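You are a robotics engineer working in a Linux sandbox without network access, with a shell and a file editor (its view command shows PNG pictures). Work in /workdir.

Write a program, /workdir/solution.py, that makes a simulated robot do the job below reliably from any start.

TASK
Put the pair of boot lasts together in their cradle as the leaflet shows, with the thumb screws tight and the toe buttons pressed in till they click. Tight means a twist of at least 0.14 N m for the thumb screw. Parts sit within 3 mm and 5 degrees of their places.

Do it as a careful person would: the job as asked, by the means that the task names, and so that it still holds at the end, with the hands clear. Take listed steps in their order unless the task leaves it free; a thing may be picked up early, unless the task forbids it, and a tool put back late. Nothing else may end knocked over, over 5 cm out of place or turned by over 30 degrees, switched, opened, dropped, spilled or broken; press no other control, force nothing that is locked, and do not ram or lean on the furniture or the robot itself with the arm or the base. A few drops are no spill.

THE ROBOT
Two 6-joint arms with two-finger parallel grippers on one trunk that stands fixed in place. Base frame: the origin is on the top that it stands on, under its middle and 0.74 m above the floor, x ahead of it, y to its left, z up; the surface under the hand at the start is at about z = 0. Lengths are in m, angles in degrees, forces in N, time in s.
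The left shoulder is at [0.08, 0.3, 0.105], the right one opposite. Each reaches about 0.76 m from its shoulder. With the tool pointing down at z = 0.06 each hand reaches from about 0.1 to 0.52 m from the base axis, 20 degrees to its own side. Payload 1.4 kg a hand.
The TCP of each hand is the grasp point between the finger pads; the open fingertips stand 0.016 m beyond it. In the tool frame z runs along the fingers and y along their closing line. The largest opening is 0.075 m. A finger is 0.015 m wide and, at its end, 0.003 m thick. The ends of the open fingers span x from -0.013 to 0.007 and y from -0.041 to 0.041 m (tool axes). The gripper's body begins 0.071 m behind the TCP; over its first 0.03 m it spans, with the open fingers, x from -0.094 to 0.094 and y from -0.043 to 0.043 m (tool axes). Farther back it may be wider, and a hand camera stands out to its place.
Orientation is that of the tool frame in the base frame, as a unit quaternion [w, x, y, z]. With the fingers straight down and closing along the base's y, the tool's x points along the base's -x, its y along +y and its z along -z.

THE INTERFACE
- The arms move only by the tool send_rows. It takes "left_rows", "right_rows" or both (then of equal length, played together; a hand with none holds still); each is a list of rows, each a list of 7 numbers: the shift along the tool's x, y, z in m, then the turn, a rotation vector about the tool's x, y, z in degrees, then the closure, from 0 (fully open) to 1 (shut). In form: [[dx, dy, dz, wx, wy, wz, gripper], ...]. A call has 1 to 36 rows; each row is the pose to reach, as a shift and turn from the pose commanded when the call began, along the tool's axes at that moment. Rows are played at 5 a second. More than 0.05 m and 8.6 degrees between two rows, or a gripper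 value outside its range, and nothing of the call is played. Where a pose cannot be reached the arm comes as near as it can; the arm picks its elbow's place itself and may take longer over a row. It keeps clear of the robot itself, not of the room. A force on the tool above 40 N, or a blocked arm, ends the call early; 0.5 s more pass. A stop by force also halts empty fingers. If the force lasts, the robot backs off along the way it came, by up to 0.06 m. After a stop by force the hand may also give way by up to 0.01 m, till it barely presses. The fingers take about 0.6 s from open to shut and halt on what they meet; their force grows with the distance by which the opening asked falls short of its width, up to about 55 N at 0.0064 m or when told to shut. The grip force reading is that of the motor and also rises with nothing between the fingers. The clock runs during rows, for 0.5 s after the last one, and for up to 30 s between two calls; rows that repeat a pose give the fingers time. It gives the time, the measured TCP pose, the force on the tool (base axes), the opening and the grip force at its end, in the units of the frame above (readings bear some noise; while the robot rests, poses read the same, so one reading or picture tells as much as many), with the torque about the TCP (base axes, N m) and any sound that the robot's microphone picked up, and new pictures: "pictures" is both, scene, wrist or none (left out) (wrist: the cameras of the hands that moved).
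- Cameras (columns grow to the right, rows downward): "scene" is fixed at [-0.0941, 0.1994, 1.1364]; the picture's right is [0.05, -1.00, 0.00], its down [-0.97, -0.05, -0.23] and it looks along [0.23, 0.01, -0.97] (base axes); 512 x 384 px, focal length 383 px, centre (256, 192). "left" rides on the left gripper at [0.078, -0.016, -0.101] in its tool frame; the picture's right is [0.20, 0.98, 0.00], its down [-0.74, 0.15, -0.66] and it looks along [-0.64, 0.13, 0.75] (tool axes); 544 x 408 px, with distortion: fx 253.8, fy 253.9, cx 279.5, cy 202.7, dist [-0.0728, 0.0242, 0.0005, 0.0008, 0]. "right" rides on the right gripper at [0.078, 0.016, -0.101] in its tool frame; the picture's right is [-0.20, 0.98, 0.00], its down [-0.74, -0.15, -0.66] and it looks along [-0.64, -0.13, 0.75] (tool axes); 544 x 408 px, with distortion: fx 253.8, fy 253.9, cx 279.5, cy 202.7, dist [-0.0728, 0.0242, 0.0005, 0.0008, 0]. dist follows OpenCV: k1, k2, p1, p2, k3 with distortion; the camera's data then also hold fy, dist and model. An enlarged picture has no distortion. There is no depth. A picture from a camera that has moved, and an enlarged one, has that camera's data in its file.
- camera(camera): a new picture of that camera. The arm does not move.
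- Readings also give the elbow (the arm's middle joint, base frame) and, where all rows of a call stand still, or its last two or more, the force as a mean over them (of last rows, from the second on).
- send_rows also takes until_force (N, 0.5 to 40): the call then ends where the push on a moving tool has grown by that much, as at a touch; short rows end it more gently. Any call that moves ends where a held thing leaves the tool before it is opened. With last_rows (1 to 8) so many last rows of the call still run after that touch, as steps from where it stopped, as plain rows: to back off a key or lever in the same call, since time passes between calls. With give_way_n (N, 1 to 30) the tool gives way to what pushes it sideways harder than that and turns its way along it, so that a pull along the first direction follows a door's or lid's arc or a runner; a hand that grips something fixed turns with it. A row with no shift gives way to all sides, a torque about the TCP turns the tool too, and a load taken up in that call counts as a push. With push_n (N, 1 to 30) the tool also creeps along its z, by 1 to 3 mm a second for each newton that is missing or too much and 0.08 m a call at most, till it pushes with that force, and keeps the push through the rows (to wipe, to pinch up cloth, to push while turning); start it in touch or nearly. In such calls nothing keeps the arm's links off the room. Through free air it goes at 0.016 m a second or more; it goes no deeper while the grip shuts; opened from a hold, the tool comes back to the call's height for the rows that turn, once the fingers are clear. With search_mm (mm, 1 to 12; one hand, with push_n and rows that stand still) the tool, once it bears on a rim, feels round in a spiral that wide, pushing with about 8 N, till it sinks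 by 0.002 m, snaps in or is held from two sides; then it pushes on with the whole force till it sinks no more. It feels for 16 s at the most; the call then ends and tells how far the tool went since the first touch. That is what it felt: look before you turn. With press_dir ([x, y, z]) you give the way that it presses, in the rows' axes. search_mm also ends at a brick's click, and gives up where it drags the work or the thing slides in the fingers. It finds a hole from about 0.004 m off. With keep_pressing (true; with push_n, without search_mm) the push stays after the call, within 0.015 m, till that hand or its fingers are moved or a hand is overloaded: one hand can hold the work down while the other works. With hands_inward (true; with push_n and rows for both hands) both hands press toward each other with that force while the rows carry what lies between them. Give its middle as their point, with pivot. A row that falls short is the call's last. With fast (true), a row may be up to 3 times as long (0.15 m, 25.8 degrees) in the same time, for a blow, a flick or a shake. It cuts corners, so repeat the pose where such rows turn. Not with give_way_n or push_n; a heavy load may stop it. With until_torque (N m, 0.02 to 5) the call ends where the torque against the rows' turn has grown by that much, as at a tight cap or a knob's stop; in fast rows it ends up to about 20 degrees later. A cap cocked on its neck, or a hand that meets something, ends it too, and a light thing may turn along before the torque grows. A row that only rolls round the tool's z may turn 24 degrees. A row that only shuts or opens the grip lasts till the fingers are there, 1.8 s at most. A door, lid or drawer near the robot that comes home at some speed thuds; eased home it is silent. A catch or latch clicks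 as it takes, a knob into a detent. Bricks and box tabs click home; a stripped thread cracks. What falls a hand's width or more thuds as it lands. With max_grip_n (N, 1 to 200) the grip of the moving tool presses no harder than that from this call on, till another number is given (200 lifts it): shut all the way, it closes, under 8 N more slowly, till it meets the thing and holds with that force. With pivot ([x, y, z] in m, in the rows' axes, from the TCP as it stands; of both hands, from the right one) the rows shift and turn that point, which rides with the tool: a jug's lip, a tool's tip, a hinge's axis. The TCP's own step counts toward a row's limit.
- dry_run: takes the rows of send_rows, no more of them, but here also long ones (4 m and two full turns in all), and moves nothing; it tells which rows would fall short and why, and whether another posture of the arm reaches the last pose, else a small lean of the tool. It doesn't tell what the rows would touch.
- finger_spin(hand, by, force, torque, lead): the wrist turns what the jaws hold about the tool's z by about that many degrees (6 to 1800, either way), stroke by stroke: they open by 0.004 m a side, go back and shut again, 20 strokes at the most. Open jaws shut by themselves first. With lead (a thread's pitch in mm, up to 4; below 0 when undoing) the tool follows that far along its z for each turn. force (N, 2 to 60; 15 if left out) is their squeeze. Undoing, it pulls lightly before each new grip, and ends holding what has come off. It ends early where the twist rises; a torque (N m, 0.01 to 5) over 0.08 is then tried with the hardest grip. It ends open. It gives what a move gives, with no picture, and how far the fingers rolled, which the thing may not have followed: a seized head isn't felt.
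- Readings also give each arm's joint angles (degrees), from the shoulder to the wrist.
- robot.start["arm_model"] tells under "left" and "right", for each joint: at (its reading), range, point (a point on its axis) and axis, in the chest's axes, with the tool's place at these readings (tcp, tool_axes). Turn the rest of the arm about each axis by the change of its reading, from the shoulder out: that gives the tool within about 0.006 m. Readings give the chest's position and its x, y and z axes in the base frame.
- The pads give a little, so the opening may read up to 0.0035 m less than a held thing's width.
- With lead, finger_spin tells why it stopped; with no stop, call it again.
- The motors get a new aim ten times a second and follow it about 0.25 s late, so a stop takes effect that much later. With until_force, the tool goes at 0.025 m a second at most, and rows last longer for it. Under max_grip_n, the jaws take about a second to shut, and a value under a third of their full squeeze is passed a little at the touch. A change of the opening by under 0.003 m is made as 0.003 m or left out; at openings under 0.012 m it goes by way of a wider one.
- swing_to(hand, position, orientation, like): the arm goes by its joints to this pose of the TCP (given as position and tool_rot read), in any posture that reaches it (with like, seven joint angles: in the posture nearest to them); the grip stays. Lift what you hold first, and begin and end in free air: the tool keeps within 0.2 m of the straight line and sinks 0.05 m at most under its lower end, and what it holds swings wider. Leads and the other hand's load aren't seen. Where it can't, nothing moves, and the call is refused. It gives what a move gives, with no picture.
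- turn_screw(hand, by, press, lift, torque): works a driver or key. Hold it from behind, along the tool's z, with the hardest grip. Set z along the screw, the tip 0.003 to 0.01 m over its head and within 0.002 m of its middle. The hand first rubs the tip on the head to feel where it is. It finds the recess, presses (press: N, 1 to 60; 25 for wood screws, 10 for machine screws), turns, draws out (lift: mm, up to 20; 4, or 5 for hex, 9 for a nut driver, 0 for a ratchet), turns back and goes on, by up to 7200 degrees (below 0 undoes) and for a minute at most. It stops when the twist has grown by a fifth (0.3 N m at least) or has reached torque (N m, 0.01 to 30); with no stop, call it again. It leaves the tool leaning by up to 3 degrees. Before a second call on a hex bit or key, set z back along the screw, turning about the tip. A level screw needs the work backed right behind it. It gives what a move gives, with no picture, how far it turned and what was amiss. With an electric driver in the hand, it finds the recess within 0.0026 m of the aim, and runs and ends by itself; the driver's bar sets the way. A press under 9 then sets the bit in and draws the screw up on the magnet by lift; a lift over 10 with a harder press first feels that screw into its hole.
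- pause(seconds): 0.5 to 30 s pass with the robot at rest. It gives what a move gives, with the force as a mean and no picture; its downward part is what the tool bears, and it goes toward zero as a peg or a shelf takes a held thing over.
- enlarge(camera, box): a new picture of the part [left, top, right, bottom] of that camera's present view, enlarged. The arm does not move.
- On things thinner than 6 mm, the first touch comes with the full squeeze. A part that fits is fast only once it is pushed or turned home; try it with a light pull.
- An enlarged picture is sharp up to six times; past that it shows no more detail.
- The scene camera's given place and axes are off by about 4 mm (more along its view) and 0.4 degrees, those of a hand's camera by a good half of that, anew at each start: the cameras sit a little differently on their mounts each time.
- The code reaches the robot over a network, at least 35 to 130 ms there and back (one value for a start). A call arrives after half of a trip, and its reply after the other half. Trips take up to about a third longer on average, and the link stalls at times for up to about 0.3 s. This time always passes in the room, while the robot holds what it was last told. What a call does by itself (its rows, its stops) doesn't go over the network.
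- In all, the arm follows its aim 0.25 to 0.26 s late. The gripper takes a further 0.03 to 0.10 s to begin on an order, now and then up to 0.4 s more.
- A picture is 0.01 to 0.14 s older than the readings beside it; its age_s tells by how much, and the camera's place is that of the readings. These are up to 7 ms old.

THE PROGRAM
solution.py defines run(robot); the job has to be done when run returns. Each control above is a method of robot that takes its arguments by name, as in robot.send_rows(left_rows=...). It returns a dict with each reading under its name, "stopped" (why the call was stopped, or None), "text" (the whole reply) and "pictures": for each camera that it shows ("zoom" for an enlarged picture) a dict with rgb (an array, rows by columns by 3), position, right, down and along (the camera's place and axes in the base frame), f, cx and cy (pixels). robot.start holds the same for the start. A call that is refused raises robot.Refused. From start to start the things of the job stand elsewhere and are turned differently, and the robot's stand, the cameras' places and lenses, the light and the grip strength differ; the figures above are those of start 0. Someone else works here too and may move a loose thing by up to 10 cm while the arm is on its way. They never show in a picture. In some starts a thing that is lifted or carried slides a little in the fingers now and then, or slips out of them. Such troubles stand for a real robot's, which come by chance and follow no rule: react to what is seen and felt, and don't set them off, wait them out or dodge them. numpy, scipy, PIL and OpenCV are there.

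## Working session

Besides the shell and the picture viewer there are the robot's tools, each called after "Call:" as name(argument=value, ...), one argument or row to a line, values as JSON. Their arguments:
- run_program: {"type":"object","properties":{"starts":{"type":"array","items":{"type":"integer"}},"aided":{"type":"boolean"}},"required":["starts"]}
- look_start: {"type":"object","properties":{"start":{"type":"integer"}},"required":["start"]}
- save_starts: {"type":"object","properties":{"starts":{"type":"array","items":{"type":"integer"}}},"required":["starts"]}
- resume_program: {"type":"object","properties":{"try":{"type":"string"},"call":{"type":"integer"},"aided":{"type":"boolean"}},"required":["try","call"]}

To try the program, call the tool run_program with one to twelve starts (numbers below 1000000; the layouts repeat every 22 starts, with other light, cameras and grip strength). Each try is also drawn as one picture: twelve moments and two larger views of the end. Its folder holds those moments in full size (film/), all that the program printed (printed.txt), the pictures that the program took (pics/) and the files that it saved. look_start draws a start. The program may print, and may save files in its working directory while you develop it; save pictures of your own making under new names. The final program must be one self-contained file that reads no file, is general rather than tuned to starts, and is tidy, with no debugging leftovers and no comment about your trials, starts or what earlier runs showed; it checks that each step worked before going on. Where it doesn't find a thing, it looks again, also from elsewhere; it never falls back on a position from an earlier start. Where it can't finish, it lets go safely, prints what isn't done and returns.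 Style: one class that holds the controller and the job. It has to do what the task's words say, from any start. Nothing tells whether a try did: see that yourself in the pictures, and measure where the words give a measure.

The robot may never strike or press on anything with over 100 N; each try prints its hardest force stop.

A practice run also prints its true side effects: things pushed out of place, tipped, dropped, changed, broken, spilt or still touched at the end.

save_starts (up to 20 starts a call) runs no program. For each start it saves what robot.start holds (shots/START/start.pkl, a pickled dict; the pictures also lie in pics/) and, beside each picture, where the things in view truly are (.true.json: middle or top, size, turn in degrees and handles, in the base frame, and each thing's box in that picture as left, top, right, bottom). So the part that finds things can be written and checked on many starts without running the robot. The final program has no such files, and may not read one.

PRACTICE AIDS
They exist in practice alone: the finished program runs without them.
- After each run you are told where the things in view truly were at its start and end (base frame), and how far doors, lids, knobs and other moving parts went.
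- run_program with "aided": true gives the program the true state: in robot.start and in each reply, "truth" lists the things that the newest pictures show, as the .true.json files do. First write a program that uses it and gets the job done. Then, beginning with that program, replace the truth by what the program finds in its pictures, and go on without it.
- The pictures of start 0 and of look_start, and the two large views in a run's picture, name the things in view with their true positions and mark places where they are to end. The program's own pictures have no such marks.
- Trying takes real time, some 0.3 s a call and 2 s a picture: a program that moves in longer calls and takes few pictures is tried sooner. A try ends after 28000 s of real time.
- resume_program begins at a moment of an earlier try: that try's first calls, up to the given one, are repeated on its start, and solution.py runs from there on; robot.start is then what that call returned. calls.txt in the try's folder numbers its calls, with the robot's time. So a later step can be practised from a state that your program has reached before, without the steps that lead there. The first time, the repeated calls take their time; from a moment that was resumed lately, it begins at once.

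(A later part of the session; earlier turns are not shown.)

```bash
cd /workdir; cat src/d_state.py; cat dev/rec.py dev/mk.sh dev/x8.py
```

```text
# ------------------------------------------------------------------------------------------------- the robot's job

COLOURS = {'cradle': 'brown', 'heel': 'green', 'fore': 'green', 'instep': 'green', 'screw': 'brass',
           'thimble': 'steel', 'button': None}

# Patches that give a small part away: their tint, if not the part's own colour, their area, how far the part's origin
# lies above them, and the tilts at which the part can rest, with the patch's height. Lengths are in millimetres.
CLUES = {'screw': [Record(tint=None, area=330, rise=0, slack=1, rests=((82, 11), (180, 6), (0, 62)))],
         'thimble': [Record(tint='hollow', area=65, rise=-4, slack=1, rests=((0, 42),)),
                     Record(tint='grey', area=480, rise=15, slack=3, rests=((84, 9), (180, 19)))],
         'button': [Record(tint=None, area=200, rise=2, slack=1, rests=((90, 7), (180, 8), (0, 11)))]}

# The twist that a screw is given (N m), its thread's pitch (mm) and the forces tried on a button (N).
TWIST, PITCH, PUSHES = 0.22, 1.0, (14, 19, 25)
EMPTY = 0.003
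HOPELESS, DARING = 30, (0.0, 0.012, 0.026)
LEAFLET_SLOPE, BACK_EDGE = 1.46, -0.04
SAFE_HEIGHT = 0.11
PARKED = {'left': np.array([0., -10, 60, 70, 90, 0]), 'right': np.array([20., -10, 60, 70, 90, 0])}

# What is unknown of an arm, with standard deviations: for each joint its offset, its give under one N m, its play
# and a part that drifts as the arm moves; then the twists by which its foot and its camera's seat are off.
OFFSET, GIVE, PLAY, DRIFT, FOOT, SEAT = (slice(6 * i, 6 * i + 6) for i in range(6))
DRIFT_SIZE = np.array([0.12, 0.06, 0.07, 0.1, 0.12, 0.12])
ARM_DOUBT = np.r_[1, 1, 1, 2.5, 2.5, 3, 0.01, 0.1, 0.1, 0.6, 0.6, 0.01, [0.08] * 6, DRIFT_SIZE,
                  np.sqrt(np.diag(spread((1, 1, 2.5), (0.4, 0.6, 0.01)))), np.sqrt(np.diag(spread(2, 0.25)))]
USUAL_ERRORS = np.where(np.arange(36) == PLAY.start, -0.12, 0)

# By how many degrees a joint's command has to lead before the joint slips, and the force that tells of a touch (N).
STICKING, TOUCH = 0.3, 12

# How many degrees an arm keeps from postures in which it has failed, and how far the guard's model may be off.
SHUNNED, GUARD_DOUBT = 8, 6 * MM

# How far the hand goes, roughly, for one degree of each joint.
JOINT_LEVERS = np.array([0.4, 0.4, 0.35, 0.25, 0.2, 0.13]) * DEGREE


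class LastAssembler:
    """Drives the two arms and puts the lasts together."""

    def __init__(self, robot):
        self.robot = robot
        self.random = np.random.default_rng(0)
        self.doubt = np.zeros((0, 0))
        self.scene = Record(name='scene', errors=np.zeros(6), sightings=0,
                            slot=self.new_slot(np.diag(spread(8, 0.4))))
        self.arms = [Record(name=name, side=side, errors=USUAL_ERRORS.copy(), slot=self.new_slot(ARM_DOUBT ** 2),
                            q=None, sense=np.zeros(6), command=None, sag=np.zeros(6), grip=0.0, opening=FULL_OPENING,
                            held=None, hold=None, barred=[], sightings=0) for name, side in SIDES.items()]
        self.busy, self.latched, self.surveyed = self.arms[0], False, False
        self.cradle = self.new_thing('cradle', 'cradle', 0)
        self.parts = [self.new_thing(f'{name} {kind}', kind, side) for kind in ORIGINS for name, side in SIDES.items()]
        for part in self.parts:
            part.holds = [hold_of(part, *sizes) for sizes in HOLDS[part.kind]]
            part.cover = self.pair('instep')[part.side < 0]
        for source in self.arms + [self.scene]:
            source.table, source.samples = np.array([0.06, -0.18, 4.9]), []
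        self.stand = stand_points()
        self.clear = np.zeros((len(ROOM_LEVELS), *CELLS.shape[:2]), bool)
        self.clear[:, CELLS[:, 0, 0] < BACK_EDGE] = True
        self.no_leaflet, self.table_votes = np.zeros(CELLS.shape[1], bool), np.zeros(CELLS.shape[1])
        self.wall, self.far, self.clutter, self.daring = 0.41, 0.4, None, 0.0
        self.views, self.unmapped, self.dismissed = [], [], []
        self.unsearched = np.ones(len(PLACES))
        self.note(robot.start)

    def new_slot(self, variances):
        """Room in the filter for some more unknowns."""
        size = len(self.doubt)
        self.doubt = np.diag(np.r_[np.diag(self.doubt), variances])
        return np.arange(size, len(self.doubt))

    def new_thing(self, name, kind, side):
        return Record(name=name, kind=kind, side=side, pose=None, last_seen=None, holder=None, seated=False, done=False,
                      shape=cradle_shape() if kind == 'cradle' else part_shape(kind, side),
                      colour=COLOURS[kind] or ('red' if side > 0 else 'blue'), slot=self.new_slot(np.ones(6)))

    # ------------------------------------------------------------------------------- what is where

    def known(self):
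        return [thing for thing in [self.cradle] + self.parts if thing.pose is not None]

    def world_pose(self, thing):
        return thing.pose if thing.holder is None else self.tool(thing.holder) @ thing.pose

    def misreading(self, arm, q, sense):
        """By how much the joints truly stand off their readings."""
        errors = arm.errors
        return errors[OFFSET] + errors[GIVE] * weight_torques(arm.side, q) + errors[PLAY] * sense + errors[DRIFT]

    def true_posture(self, arm):
        return arm.q + self.misreading(arm, arm.q, arm.sense)

    def foot(self, arm):
        return shift(*shoulder(arm.side)) @ from_twist(arm.errors[FOOT]) @ shift(*-shoulder(arm.side))

    def tool(self, arm, postures=None):
        """Where the tool truly is, now or in the given true postures."""
        return tool_pose(arm.side, self.true_posture(arm) if postures is None else postures, self.foot(arm))

    def postures(self, arm, tools):
        return posture(arm.side, inverse(self.foot(arm)) @ tools)

    def mount(self, arm):
        return camera_mount(arm.side) @ from_twist(arm.errors[SEAT])

    def note(self, reply):
        """Take in the readings of a reply; the drifting errors are forgotten as the arms move."""
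        for arm in self.arms:
            q = np.delete(np.array(reply[f'{arm.name}_joint angles'], float), 2)
            arm.opening = max(0.0, reply[f'{arm.name}_opening'])
            if arm.q is not None and np.abs(q - arm.q).max() > 0.05:
                moved = q - arm.q
                arm.sense = np.clip(arm.sense + 5 * moved, -1, 1)
                kept = np.exp(-0.1 - norm(moved) / 30 - np.abs(moved) / 15)
                slot = arm.slot[DRIFT]
                arm.errors[DRIFT] *= kept
                self.doubt[slot] *= kept[:, None]
                self.doubt[:, slot] *= kept
                self.doubt[slot, slot] += (1 - kept ** 2) * DRIFT_SIZE ** 2
            arm.q = q
        for sound in re.findall('snap|click|pop', reply.get('heard') or ''):
            self.latched = sound != 'pop'
        return reply

    def put(self, thing, place, lengths, angles, holder=None):
        """Start a thing's estimate anew; its doubts are in millimetres and degrees along its parent's axes."""
        thing.pose, thing.holder = place, holder
        self.doubt[thing.slot] = 0
        self.doubt[:, thing.slot] = 0
        self.loosen(thing, lengths, angles)

    def loosen(self, thing, lengths, angles):
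        axes = twist_map(pose(thing.pose[:3, :3].T))
        axes[5] *= 0.001 if thing.kind in PROFILES else 1
        self.doubt[np.ix_(thing.slot, thing.slot)] += axes @ spread(lengths, angles) @ axes.T

    def loosen_last(self, side, lengths, angles):
        """Allow that all that is seated of a last has shifted together."""
        effect = np.zeros((len(self.doubt), 6))
        for part in self.parts:
            if part.seated and part.side == side:
                effect[part.slot] = twist_map(inverse(part.pose) @ self.last_frame('instep', side) @ shift(0.13, 0, 0))
        self.doubt += effect @ spread(lengths, angles) @ effect.T

    def unsettle(self, part, degrees):
        """Allow that a held part has swung about the line between the finger pads."""
        axes = twist_map(inverse(part.pose) @ shift(0, 0, 8 * MM))
        self.doubt[np.ix_(part.slot, part.slot)] += axes @ spread(0.5, (0.5, degrees, 0.5)) @ axes.T

    def view_of(self, source, picture):
        view = make_view(picture)
        view.source, view.gripper = source, np.zeros((0, 3, 3))
        if source is not self.scene:
            view.q = posture(source.side, view.reported @ inverse(camera_mount(source.side)))
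            view.q = view.q if np.abs(view.q - source.q).max() < 0.6 else source.q
            view.sense, source.q = source.sense, view.q
            view.gripper = apply(inverse(self.mount(source)), gripper_triangles(source.opening))
        view.camera = self.camera_of(view)[0]
        view.open = cv2.erode(255 - silhouette(view, view.gripper), np.ones((7, 7)))
        return view

    def camera_of(self, view):
        """Where the camera truly was, and how the filter's unknowns twist it in its own frame."""
        source, effect = view.source, np.zeros((6, len(self.doubt)))
        effect[:, source.slot[-6:]] = np.eye(6)
        if source is self.scene:
            return view.reported @ from_twist(source.errors), effect
        frames = links(source.side, view.q + self.misreading(source, view.q, view.sense), self.foot(source))
        camera = frames[-1] @ self.mount(source)
        points, axes = joint_lines(source.side, frames)
        joints = twist_map(inverse(camera)) @ np.c_[np.cross(points, axes), axes].T * DEGREE
        for block, factor in ((OFFSET, 1), (GIVE, weight_torques(source.side, view.q)), (PLAY, view.sense), (DRIFT, 1)):
            effect[:, source.slot[block]] = joints * factor
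        effect[:, source.slot[FOOT]] = twist_map(inverse(camera) @ self.foot(source) @ shift(*shoulder(source.side)))
        return camera, effect

    def aim_doubt(self, view):
        """By how many degrees the camera may have pointed elsewhere."""
        view.camera, effect = self.camera_of(view)
        return np.sqrt(np.trace(effect[3:] @ self.doubt @ effect[3:].T)) / DEGREE

    def expect(self, view, thing):
        """A thing's place in the camera's frame, and how the filter's unknowns twist it."""
        camera, effect = self.camera_of(view)
        if thing.holder is view.source:
            place = inverse(self.mount(thing.holder)) @ thing.pose
            effect[:, thing.holder.slot[:-6]] = 0
        else:
            place = inverse(camera) @ self.world_pose(thing)
        effect[:, thing.slot] = -twist_map(place)
        return place, -effect

    def blockers(self, view, thing, place):
        """Triangles, in the camera's frame, of whatever may stand between the camera and a thing."""
        toward, extent = place[:3, 3], norm(thing.shape.sparse).max()
        triangles = [view.gripper]
        for other in self.known():
            if other is not thing and other is not self.cradle:
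                there = inverse(view.camera) @ self.world_pose(other)
                nearest = toward * np.clip(there[:3, 3] @ toward / (toward @ toward), 0, 1)
                if norm(there[:3, 3] - nearest) < extent + norm(other.shape.sparse).max():
                    triangles.append(apply(there, other.shape.triangles))
        return np.concatenate(triangles)

    def absorb(self, view, thing, fit, looseness=0):
        """Kalman update from a fitted outline, iterated because the first corrections are large."""
        own = twist_map(fit.place)
        pixel = norm(fit.place[:3, 3]) / view.focal
        blur = 0.3 * pixel / np.sqrt(np.var(fit.points, 0).sum())
        flaws = own @ (looseness + spread(0.1 + 0.1 * pixel / MM, 0.06 + blur / DEGREE * np.array(
            [1, 1, 1e3 if thing.kind in PROFILES else 0.5]))) @ own.T
        if thing.kind == 'button':
            top = twist_map(fit.place @ shift(0, 0, 4.5 * MM))
            flaws += top @ spread(0, 10) @ top.T
        scaling = 0.3 * blur if thing.kind == 'cradle' else blur + 0.05 * (thing.kind in PROFILES)
        flaws[:3, :3] += np.outer(fit.place[:3, 3], fit.place[:3, 3]) * scaling ** 2
        softening = np.linalg.inv(np.eye(6) + fit.information @ flaws)
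        information, pull = softening @ fit.information, softening @ fit.pull
        done = np.zeros(len(self.doubt))
        for _ in range(3):
            place, effect = self.expect(view, thing)
            cross = self.doubt @ effect.T
            gain = cross @ np.linalg.inv(np.eye(6) + information @ effect @ cross)
            step = gain @ (information @ (to_twist(fit.place @ inverse(place)) + effect @ done) + pull) - done
            done += step
            for source in self.arms + [self.scene]:
                source.errors += step[source.slot]
            for other in self.known():
                other.pose = other.pose @ from_twist(step[other.slot])
            if np.abs(step).max() < 0.2:
                break
        self.doubt -= gain @ information @ cross.T
        self.doubt = (self.doubt + self.doubt.T) / 2
        view.camera = self.camera_of(view)[0]

    def measure(self, view, thing, lengths=0.5, angles=0.4):
        """Fit a thing in a view, allowing that much beyond the filter's doubt; None if too little of it shows."""
        place, effect = self.expect(view, thing)
        if not in_picture(view, project(view, apply(place, thing.shape.sparse))).any():
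            return None
        own = twist_map(place)
        doubt = 1.5 * effect @ self.doubt @ effect.T + own @ spread(lengths, angles) @ own.T
        return fit_edges(view, thing, place, doubt, self.blockers(view, thing, place))

    def try_at(self, view, thing, place, lengths, angles):
        """Fit a thing's shape near a supposed place in the room, whatever is known of the thing itself."""
        camera, effect = self.camera_of(view)
        local, own = inverse(camera) @ place, twist_map(inverse(camera) @ pose(position=place[:3, 3]))
        doubt = effect @ self.doubt @ effect.T + own @ spread(lengths, angles) @ own.T
        return fit_edges(view, thing, local, doubt, self.blockers(view, thing, local))


import pickle, time
np.set_printoptions(precision=3,suppress=True,linewidth=170)
class Rec:
    "logs all calls"
    def __init__(s,robot):
        s.r=robot;s.start=robot.start;s.Refused=robot.Refused;s.log=[];s.tag='';s.truth={};s.lines=[];s.base=0;s.limit=2000;s.time=0;s.add('start',{},robot.start)
    def add(s,n,kw,r):
        for th in r.get('truth') or []:
            key=[k for k,t in s.truth.items() if t['name']==th['name'] and (np.linalg.norm(np.subtract(t['centre'],th['centre']))<.01 or th['name'] not in('thumb screw','steel thimble','leaflet','black tread block'))]
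            s.truth[key[0] if key else len(s.truth)]=th
        e=dict(r);e['call']=n;e['kw']=kw;e['tag']=s.tag;e.pop('arm_model',None)
        e['pictures']={k:{**p,'rgb':cv2.imencode('.png',p['rgb'])[1]} for k,p in (r.get('pictures') or {}).items()}
        s.log.append(e);s.time=r.get('time',s.time)
    def dry_run(s,**kw):
        r=s.r.dry_run(**kw);s.log.append({'call':'dry_run','kw':{},'pictures':{},'text':r['text']});return r
    def __getattr__(s,n):
        def f(**kw):
            if s.time>s.limit:raise SystemExit('time limit')
            r=getattr(s.r,n)(**kw);s.add(n,kw,r)
            if (r.get('stopped') or 'out of reach' in r['text']) and 'until_torque' not in kw:s.stops=s.__dict__.get('stops',0)+1;s.stops<6 and print('STOP',len(s.log)-1,s.tag,r.get('stopped'),[l[:150] for l in r['text'].split('\n') if 'reach' in l][:1])
            return r
        return f
    def save(s): pickle.dump((s.log,list(s.truth.values())),open('log.pkl','wb'));open('lines.txt','w').write('\n'.join(s.lines)+'\n')
def run(robot):
    R=Rec(robot)
    try: go(R)
    except SystemExit as e:print(e)
    finally: R.save()
def fmt(a):
    if isinstance(a,np.ndarray):return '['+' '.join('%.1f'%x if abs(a).max()>1.5 else '%.2f'%x if abs(a).max()>.03 else '%.4f'%x for x in a.ravel())+']'
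    if isinstance(a,(float,np.floating)):return '%.3g'%a
    if isinstance(a,(tuple,list)):return '('+' '.join(map(fmt,a))+')'
    return str(a)
def attach(J,R,quiet=()):
    def log(*a):
        line='%d %s'%(len(R.log)-1+R.base,' '.join(map(fmt,a)));R.lines.append(line)
    J.log=log;J.robot=R
    def absorb(view,thing,fit,*a):
        R.log[-1].setdefault('fits',[]).append((thing.name,project(view,apply(fit.place,fit.points)).astype(np.float16),fit.matched.astype(np.float16)))
        LastAssembler.absorb(J,view,thing,fit,*a)
    J.absorb=absorb
def snap(J,R,name):
    lg=J.__dict__.pop('log',None);ab=J.__dict__.pop('absorb');J.robot=None;v,u=J.views,J.unmapped;J.views=J.unmapped=[]
    pickle.dump({k:v for k,v in J.__dict__.items() if not callable(v)},open('J_%d.pkl'%(len(R.log)-1+R.base),'wb'));J.robot=R;J.log=lg;J.absorb=ab;J.views,J.unmapped=v,u;lg('snap',name,'t',round(R.time))
def restore(R,path):
    J=LastAssembler(R);fresh=J.parts;J.__dict__.update(pickle.load(open(path,'rb')));R.base=int(path.split('_')[-1][:-4]);J.views=[];J.unmapped=[]
    for p,f in zip(J.parts,fresh):p.shape,p.holds=f.shape,f.holds;p.cover=J.parts[4+(p.side<0)];p.__dict__.setdefault('last_seen',None)
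    for a in J.arms:a.__dict__.setdefault('barred',[])
    attach(J,R);return J
#!/bin/bash
cd /workdir; cat src/[a-w]_*.py dev/rec.py dev/$1 > solution.py; python3 -m py_compile solution.py
def go(R):
    J=LastAssembler(R);attach(J,R)
    complete=J.complete
    def c(p):complete(p);snap(J,R,p.name)
    J.complete=c
    J.work()
```

```bash
cd /workdir; cat src/e_motion.py
```

```text
    # ------------------------------------------------------------------------------- room to move

    def arm_spheres(self, arm, postures, in_hand):
        """Centres and radii of spheres given in the tool frame, followed by those of the arm's links."""
        frames = links(arm.side, postures, self.foot(arm))
        groups = {6: in_hand, **ARM_SPHERES}
        return (np.concatenate([apply(frames[link], spheres[:, :3]) for link, spheres in groups.items()], -2),
                np.concatenate([spheres[:, 3] for spheres in groups.values()]))

    def other(self, arm):
        return self.arms[arm is self.arms[0]]

    def standing_points(self, without=None, later=False):
        """Points on the robot's stand and on all other things that no hand holds; now, or when it is a part's turn."""
        clouds = [self.stand]
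        for thing in [self.cradle] + self.parts:
            later = later and thing is not without
            if later and thing is not self.cradle:
                clouds.append(apply(self.seat(thing), thing.shape.points))
            elif thing.pose is not None and thing.holder is None and thing is not without:
                clouds.append(apply(thing.pose, thing.shape.points))
        return np.concatenate(clouds)

    def room(self, arm, without=None, floor=0.0, parked=False, later=False):
        """Everything that an arm has to keep clear of, with the other arm as it stands or as it will be parked."""
        other = self.other(arm)
        q = PARKED[other.name] if parked else self.true_posture(other)
        spheres = np.r_[np.column_stack(self.arm_spheres(other, q, self.carried(other))),
                        [(*shoulder(other.side)[:2], z, 0.043) for z in (0.05, 0.1, 0.15, 0.19)]]
        clouds = [self.standing_points(without, later), self.clutter_points(),
                  sphere_points(spheres[spheres[:, 3] > 9 * MM] + [0, 0, 0, 0.018])]
        return Record(tree=cKDTree(np.concatenate(clouds), balanced_tree=False), floor=floor)

    def gaps(self, arm, postures, room, in_hand):
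        """Free distance round each sphere of hand and arm, and then the guard's, for a stack of true postures."""
        centres, radii = self.arm_spheres(arm, postures, in_hand)
        free = np.minimum(room.tree.query(centres, distance_upper_bound=0.085, eps=0.1)[0], 0.085)
        free = np.minimum(free, centres[..., 2] - np.maximum(room.floor, self.support(centres)))
        free = np.minimum(free, self.wall - centres[..., 1])
        upper_arm, hand = links(arm.side, postures, self.foot(arm))[1], slice(len(in_hand))
        local = apply(inverse(upper_arm), centres[:, hand])
        free[:, hand] = np.minimum(free[:, hand], segment_distance(local, (0, 0, 0), (0, 0, 0.264)) - 0.04)
        return np.c_[free - radii, guard_gap(postures - arm.errors[OFFSET]) + GUARD_DOUBT]

    def within_limits(self, arm, postures):
        """Degrees that true postures have to spare; negative out of reach, close above the shoulder or if barred."""
        q = postures - arm.errors[OFFSET]
        upper, lower, hand = np.moveaxis(np.cumsum(q[..., 1:4], -1) * DEGREE, -1, 0)
        ahead = 0.02 + 0.264 * np.sin(upper) + 0.245 * np.sin(lower) - 0.06 * np.cos(lower) + 0.074 * np.sin(hand)
        spare = np.nan_to_num(np.minimum(np.minimum(q - LOWEST, HIGHEST - q).min(-1), (ahead - 0.06) * 300), nan=-99)
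        if arm.barred:
            spare = np.minimum(spare, cKDTree(arm.barred).query(np.nan_to_num(postures))[0] - SHUNNED)
        return spare

    def leaned(self, arm, tools):
        """A stack of tool poses, each leaning outward as far as the arm needs to reach it well."""
        axes = unit(np.cross(tools[:, :3, 3] - shoulder(arm.side), [0, 0, 1]))
        tools, spare = tools.copy(), self.within_limits(arm, self.postures(arm, tools))
        for _ in range(3):
            short = np.flatnonzero(spare < 8)
            if len(short):
                tried = pose(Rotation.from_rotvec(axes[short] * 5 * DEGREE).as_matrix() @ tools[short, :3, :3],
                             tools[short, :3, 3])
                gained = self.within_limits(arm, self.postures(arm, tried))
                better = gained >= spare[short]
                tools[short[better]], spare[short[better]] = tried[better], gained[better]
        return tools

    def carried(self, arm, opening=None):
        """Spheres of the hand and of what it holds."""
        spheres = hand_spheres(arm.side, arm.opening if opening is None else opening)
        if arm.held is None:
            return spheres
        points = apply(arm.held.pose, thin(arm.held.shape.points, 0.016 if arm.held.kind in BLOCKS else 0.008))
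        return np.r_[spheres, np.c_[points, np.full(len(points), 3 * MM)]]

    def free_way(self, arm, start, end, room, in_hand, margin):
        """Whether the straight way in joint space keeps the margin, or no less than its two ends do."""
        shares = np.linspace(0, 1, 3 + int(np.abs(end - start) @ JOINT_LEVERS / 0.03))
        postures = start + np.outer(shares, end - start)
        spare = self.within_limits(arm, postures)
        if spare.min() < min(0, spare[0], spare[-1]):
            return False
        gaps = self.gaps(arm, postures, room, in_hand)
        travel = shares[:, None] * (np.abs(end - start) @ JOINT_LEVERS)
        needed = np.minimum(gaps[0] + 0.1 * travel, gaps[-1] + 0.1 * travel[::-1]) - 3 * MM
        return bool(np.all(gaps >= np.minimum(margin, needed)))

    def route(self, arm, goal, room, in_hand, margin):
        """Postures from the present one to the goal by a short free way, or None."""
        start = self.true_posture(arm)
        if self.free_way(arm, start, goal, room, in_hand, margin):
            return [start, goal]
        scales = self.random.uniform(0.15, 1, (900, 1))
        stops = start + self.random.random((900, 1)) * (goal - start)
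        stops += scales * (self.random.normal(size=(900, 6)) * [12, 14, 14, 18, 12, 25] + [0, -14, -14, 0, 0, 0])
        stops = stops[self.within_limits(arm, stops) > 2]
        stops = stops[self.gaps(arm, stops, room, in_hand).min(1) > margin + 5 * MM]
        outward, inward = (np.abs(stops - end) @ JOINT_LEVERS for end in (start, goal))
        firsts, lasts = [], []
        for stop in stops[np.argsort(outward + inward)[:90]]:
            first, last = (self.free_way(arm, end, stop, room, in_hand, margin) for end in (start, goal))
            if first and last:
                return [start, stop, goal]
            for a, b in [(stop, b) for b in lasts[:3] if first] + [(a, stop) for a in firsts[:3] if last]:
                if self.free_way(arm, a, b, room, in_hand, margin):
                    return [start, a, b, goal]
            firsts += [stop] * first
            lasts += [stop] * last
        return None

    # ------------------------------------------------------------------------------- moving

    def resync(self, arm):
        """Make the commanded pose known again, by commanding the pose that the arm reads."""
        q = np.clip(arm.q + arm.sag, LOWEST + 0.5, HIGHEST - 0.5)
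        arm.command = tool_pose(arm.side, q)
        x, y, z, w = Rotation.from_matrix(arm.command[:3, :3]).as_quat().tolist()
        try:
            self.note(self.robot.swing_to(hand=arm.name, position=arm.command[:3, 3].tolist(),
                                          orientation=[w, x, y, z], like=np.insert(q, 2, 0).tolist()))
        except self.robot.Refused:
            arm.command = tool_pose(arm.side, arm.q)
            self.log('resync refused')

    def rows(self, arm, commands):
        twists = to_twist(inverse(arm.command) @ commands)
        rows = np.c_[twists[:, :3], unwound(twists[:, 3:]) / DEGREE, np.full(len(twists), arm.grip)]
        return {f'{arm.name}_rows': rows.tolist()}

    def send(self, arm, commands, **options):
        """Play commanded tool poses as rows; gives the last reply, with 'complete' false if it ended early."""
        for first in range(0, len(commands), 36):
            rows = self.rows(arm, commands[first:first + 36])
            reply = self.note(self.robot.send_rows(**rows, pictures='none', **options))
            reply['complete'] = not reply['stopped'] and 'out of reach' not in reply['text']
            arm.command = commands[first:first + 36][-1]
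            if not reply['complete']:
                self.resync(arm)
                break
        return reply

    def commands_for(self, arm, postures):
        """Tool poses to command so that the arm truly passes through these postures, and the last readings due."""
        lead, sense, leads, senses = np.zeros(6), arm.sense, [], []
        for step in np.diff(postures, axis=0, prepend=self.true_posture(arm)[None]):
            lead, sense = np.clip(lead + 6 * step, -1, 1), np.clip(sense + 5 * step, -1, 1)
            leads.append(lead)
            senses.append(sense)
        readings = postures - self.misreading(arm, postures, np.array(senses))
        aims = np.clip(readings + arm.sag + STICKING * np.array(leads), LOWEST + 0.3, HIGHEST - 0.3)
        return tool_pose(arm.side, aims), readings[-1]

    def paced(self, commands, speed):
        """Rows along a finely sampled way that start and end gently; speed is in metres a second."""
        steps = to_twist(inverse(commands[:-1]) @ commands[1:])
        rows = np.maximum(norm(steps[:, :3]) / (speed / 5), norm(steps[:, 3:]) / (min(8, 2 + 30 * speed) * DEGREE))
        rows = np.r_[0, np.cumsum(rows + 1e-9)]
        count = int(np.ceil(rows[-1] + min(1.3, rows[-1])))
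        pace = np.minimum(1, 0.55 * np.minimum(np.arange(count) + 1, count - np.arange(count) - 0.2))
        where = np.interp(np.cumsum(pace) / pace.sum() * rows[-1], rows, np.arange(len(rows)))
        before = np.minimum(where.astype(int), len(steps) - 1)
        return commands[before] @ from_twist(steps[before] * (where - before)[:, None])

    def follow(self, arm, legs, speed, learn=1.0, **options):
        """Move along legs of finely sampled true postures, and learn that share of the arm's sag at the end.

        A move that is to learn goes through free air; if it ends in a touch, the arm eases off.
        """
        commands, due = self.commands_for(arm, np.concatenate(legs))
        rows, last = [], arm.command
        for leg in np.split(commands, np.cumsum([len(leg) for leg in legs[:-1]], dtype=int)):
            miss = to_twist(inverse(leg[0]) @ last)
            rows.append(self.paced(leg @ from_twist(np.outer(np.linspace(1, 0, len(leg)), miss)), speed))
            last = rows[-1][-1]
        reply = self.send(arm, np.concatenate(rows + [last[None]]), **options)
        self.log('~', learn, due - arm.q, (self.tool(arm)[:3, 3] - self.tool(arm, legs[-1][-1])[:3, 3]) / MM, legs[-1][-1] - legs[0][0])
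        if reply['complete'] and learn and norm(reply[f'{arm.name}_wrist_force']) > TOUCH:
            self.log('touch', reply[f'{arm.name}_wrist_force'])
            reply['complete'] = False
            self.resync(arm)
        elif reply['complete']:
            arm.sag = np.clip(arm.sag + learn * np.clip(due - arm.q, -2.5, 2.5), -3, 3)
        return reply

    def steer(self, arm, goals, speed=0.05, learn=0.6, **options):
        """Move the tool straight through one or more poses; false if they are out of reach or the arm is stopped."""
        tools = np.r_[self.tool(arm)[None], np.reshape(goals, (-1, 4, 4))]
        legs = [self.postures(arm, blend(a, b, np.linspace(0, 1, 12))) for a, b in zip(tools, tools[1:])]
        if np.isnan(legs).any():
            return False
        return self.follow(arm, legs, speed, learn, **options)['complete']

    def permitted(self, arm, way, onward):
        """Whether the robot would let an arm go a way and onward, once it is under way; bars what it won't."""
        postures = np.r_[way[np.linspace(0, len(way) - 1, 37 - len(onward)).astype(int)[1:]], onward]
        text = self.robot.dry_run(**self.rows(arm, self.commands_for(arm, postures)[0]))['text']
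        short = [int(row) - 1 for row in re.findall(r'\d+', text.partition('(')[0])]
        short = [row for count, row in enumerate(short) if row != count or row > 8]
        on_way = [row for row in short if row < 36 - len(onward)]
        arm.barred += list(postures[on_way or short[-1:]])
        if short:
            self.log('barred', arm.name, postures[short[0]], short[0], len(short), guard_gap(postures[short[0]] - arm.errors[OFFSET]) / MM, text.partition('(')[2][:70])
        return not short

    def travel(self, arm, goal, room=None, onward=np.zeros((0, 6))):
        """Go to a true posture through free air; false if there is no way there and onward, or the arm was stopped."""
        room, in_hand = room or self.room(arm), self.carried(arm, max(arm.opening, FULL_OPENING * (1 - arm.grip)))
        for margin in (0.022, 0.022, 0.012, 0.012, 0.006):
            if self.within_limits(arm, np.r_[goal[None], onward]).min() <= 0:
                break
            stops = self.route(arm, goal, room, in_hand, margin)
            legs = stops and [np.linspace(a, b, 40) for a, b in zip(stops, stops[1:])]
            if legs and self.permitted(arm, np.concatenate(legs), onward):
                reply = self.follow(arm, legs, 0.22, 0.85)
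                if not reply['complete'] and 'left the tool' not in (reply['stopped'] or ''):
                    self.back_off(arm, np.concatenate(legs))
                return reply['complete']
        return False

    def back_off(self, arm, postures):
        """After a stop on a way, bar what lies just ahead and go a little way back."""
        along = np.cumsum(norm(np.diff(postures, axis=0, prepend=postures[:1])))
        here = along[norm(postures - self.true_posture(arm)).argmin()]
        arm.barred.append(postures[np.abs(along - here - 3).argmin()])
        self.follow(arm, [np.linspace(self.true_posture(arm), postures[np.abs(along - here + 8).argmin()], 12)], 0.08, 0)

    def set_opening(self, arm, opening, **options):
        grip = 1 - min(opening / FULL_OPENING, 1)
        if abs(grip - arm.grip) > 0.01:
            arm.grip = grip
            self.send(arm, np.stack([arm.command] * 3), **options)

    def park(self, arm):
        """Lift an arm out of the way of the other one and of the fixed camera."""
        for _ in range(3):
            if np.abs(self.true_posture(arm) - PARKED[arm.name]).max() < 8 or self.travel(arm, PARKED[arm.name]):
                return
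            arm.barred = [q for q in arm.barred if norm(q - PARKED[arm.name]) > 2 * SHUNNED]
            self.withdraw(arm, up=LIFT)

    def wake(self, arm):
        """Shut the fingers and rise from the pose in which the arm was left."""
        self.resync(arm)
        arm.grip = 1.0
        self.follow(arm, [np.linspace(self.true_posture(arm), PARKED[arm.name], 40)], 0.2)
```

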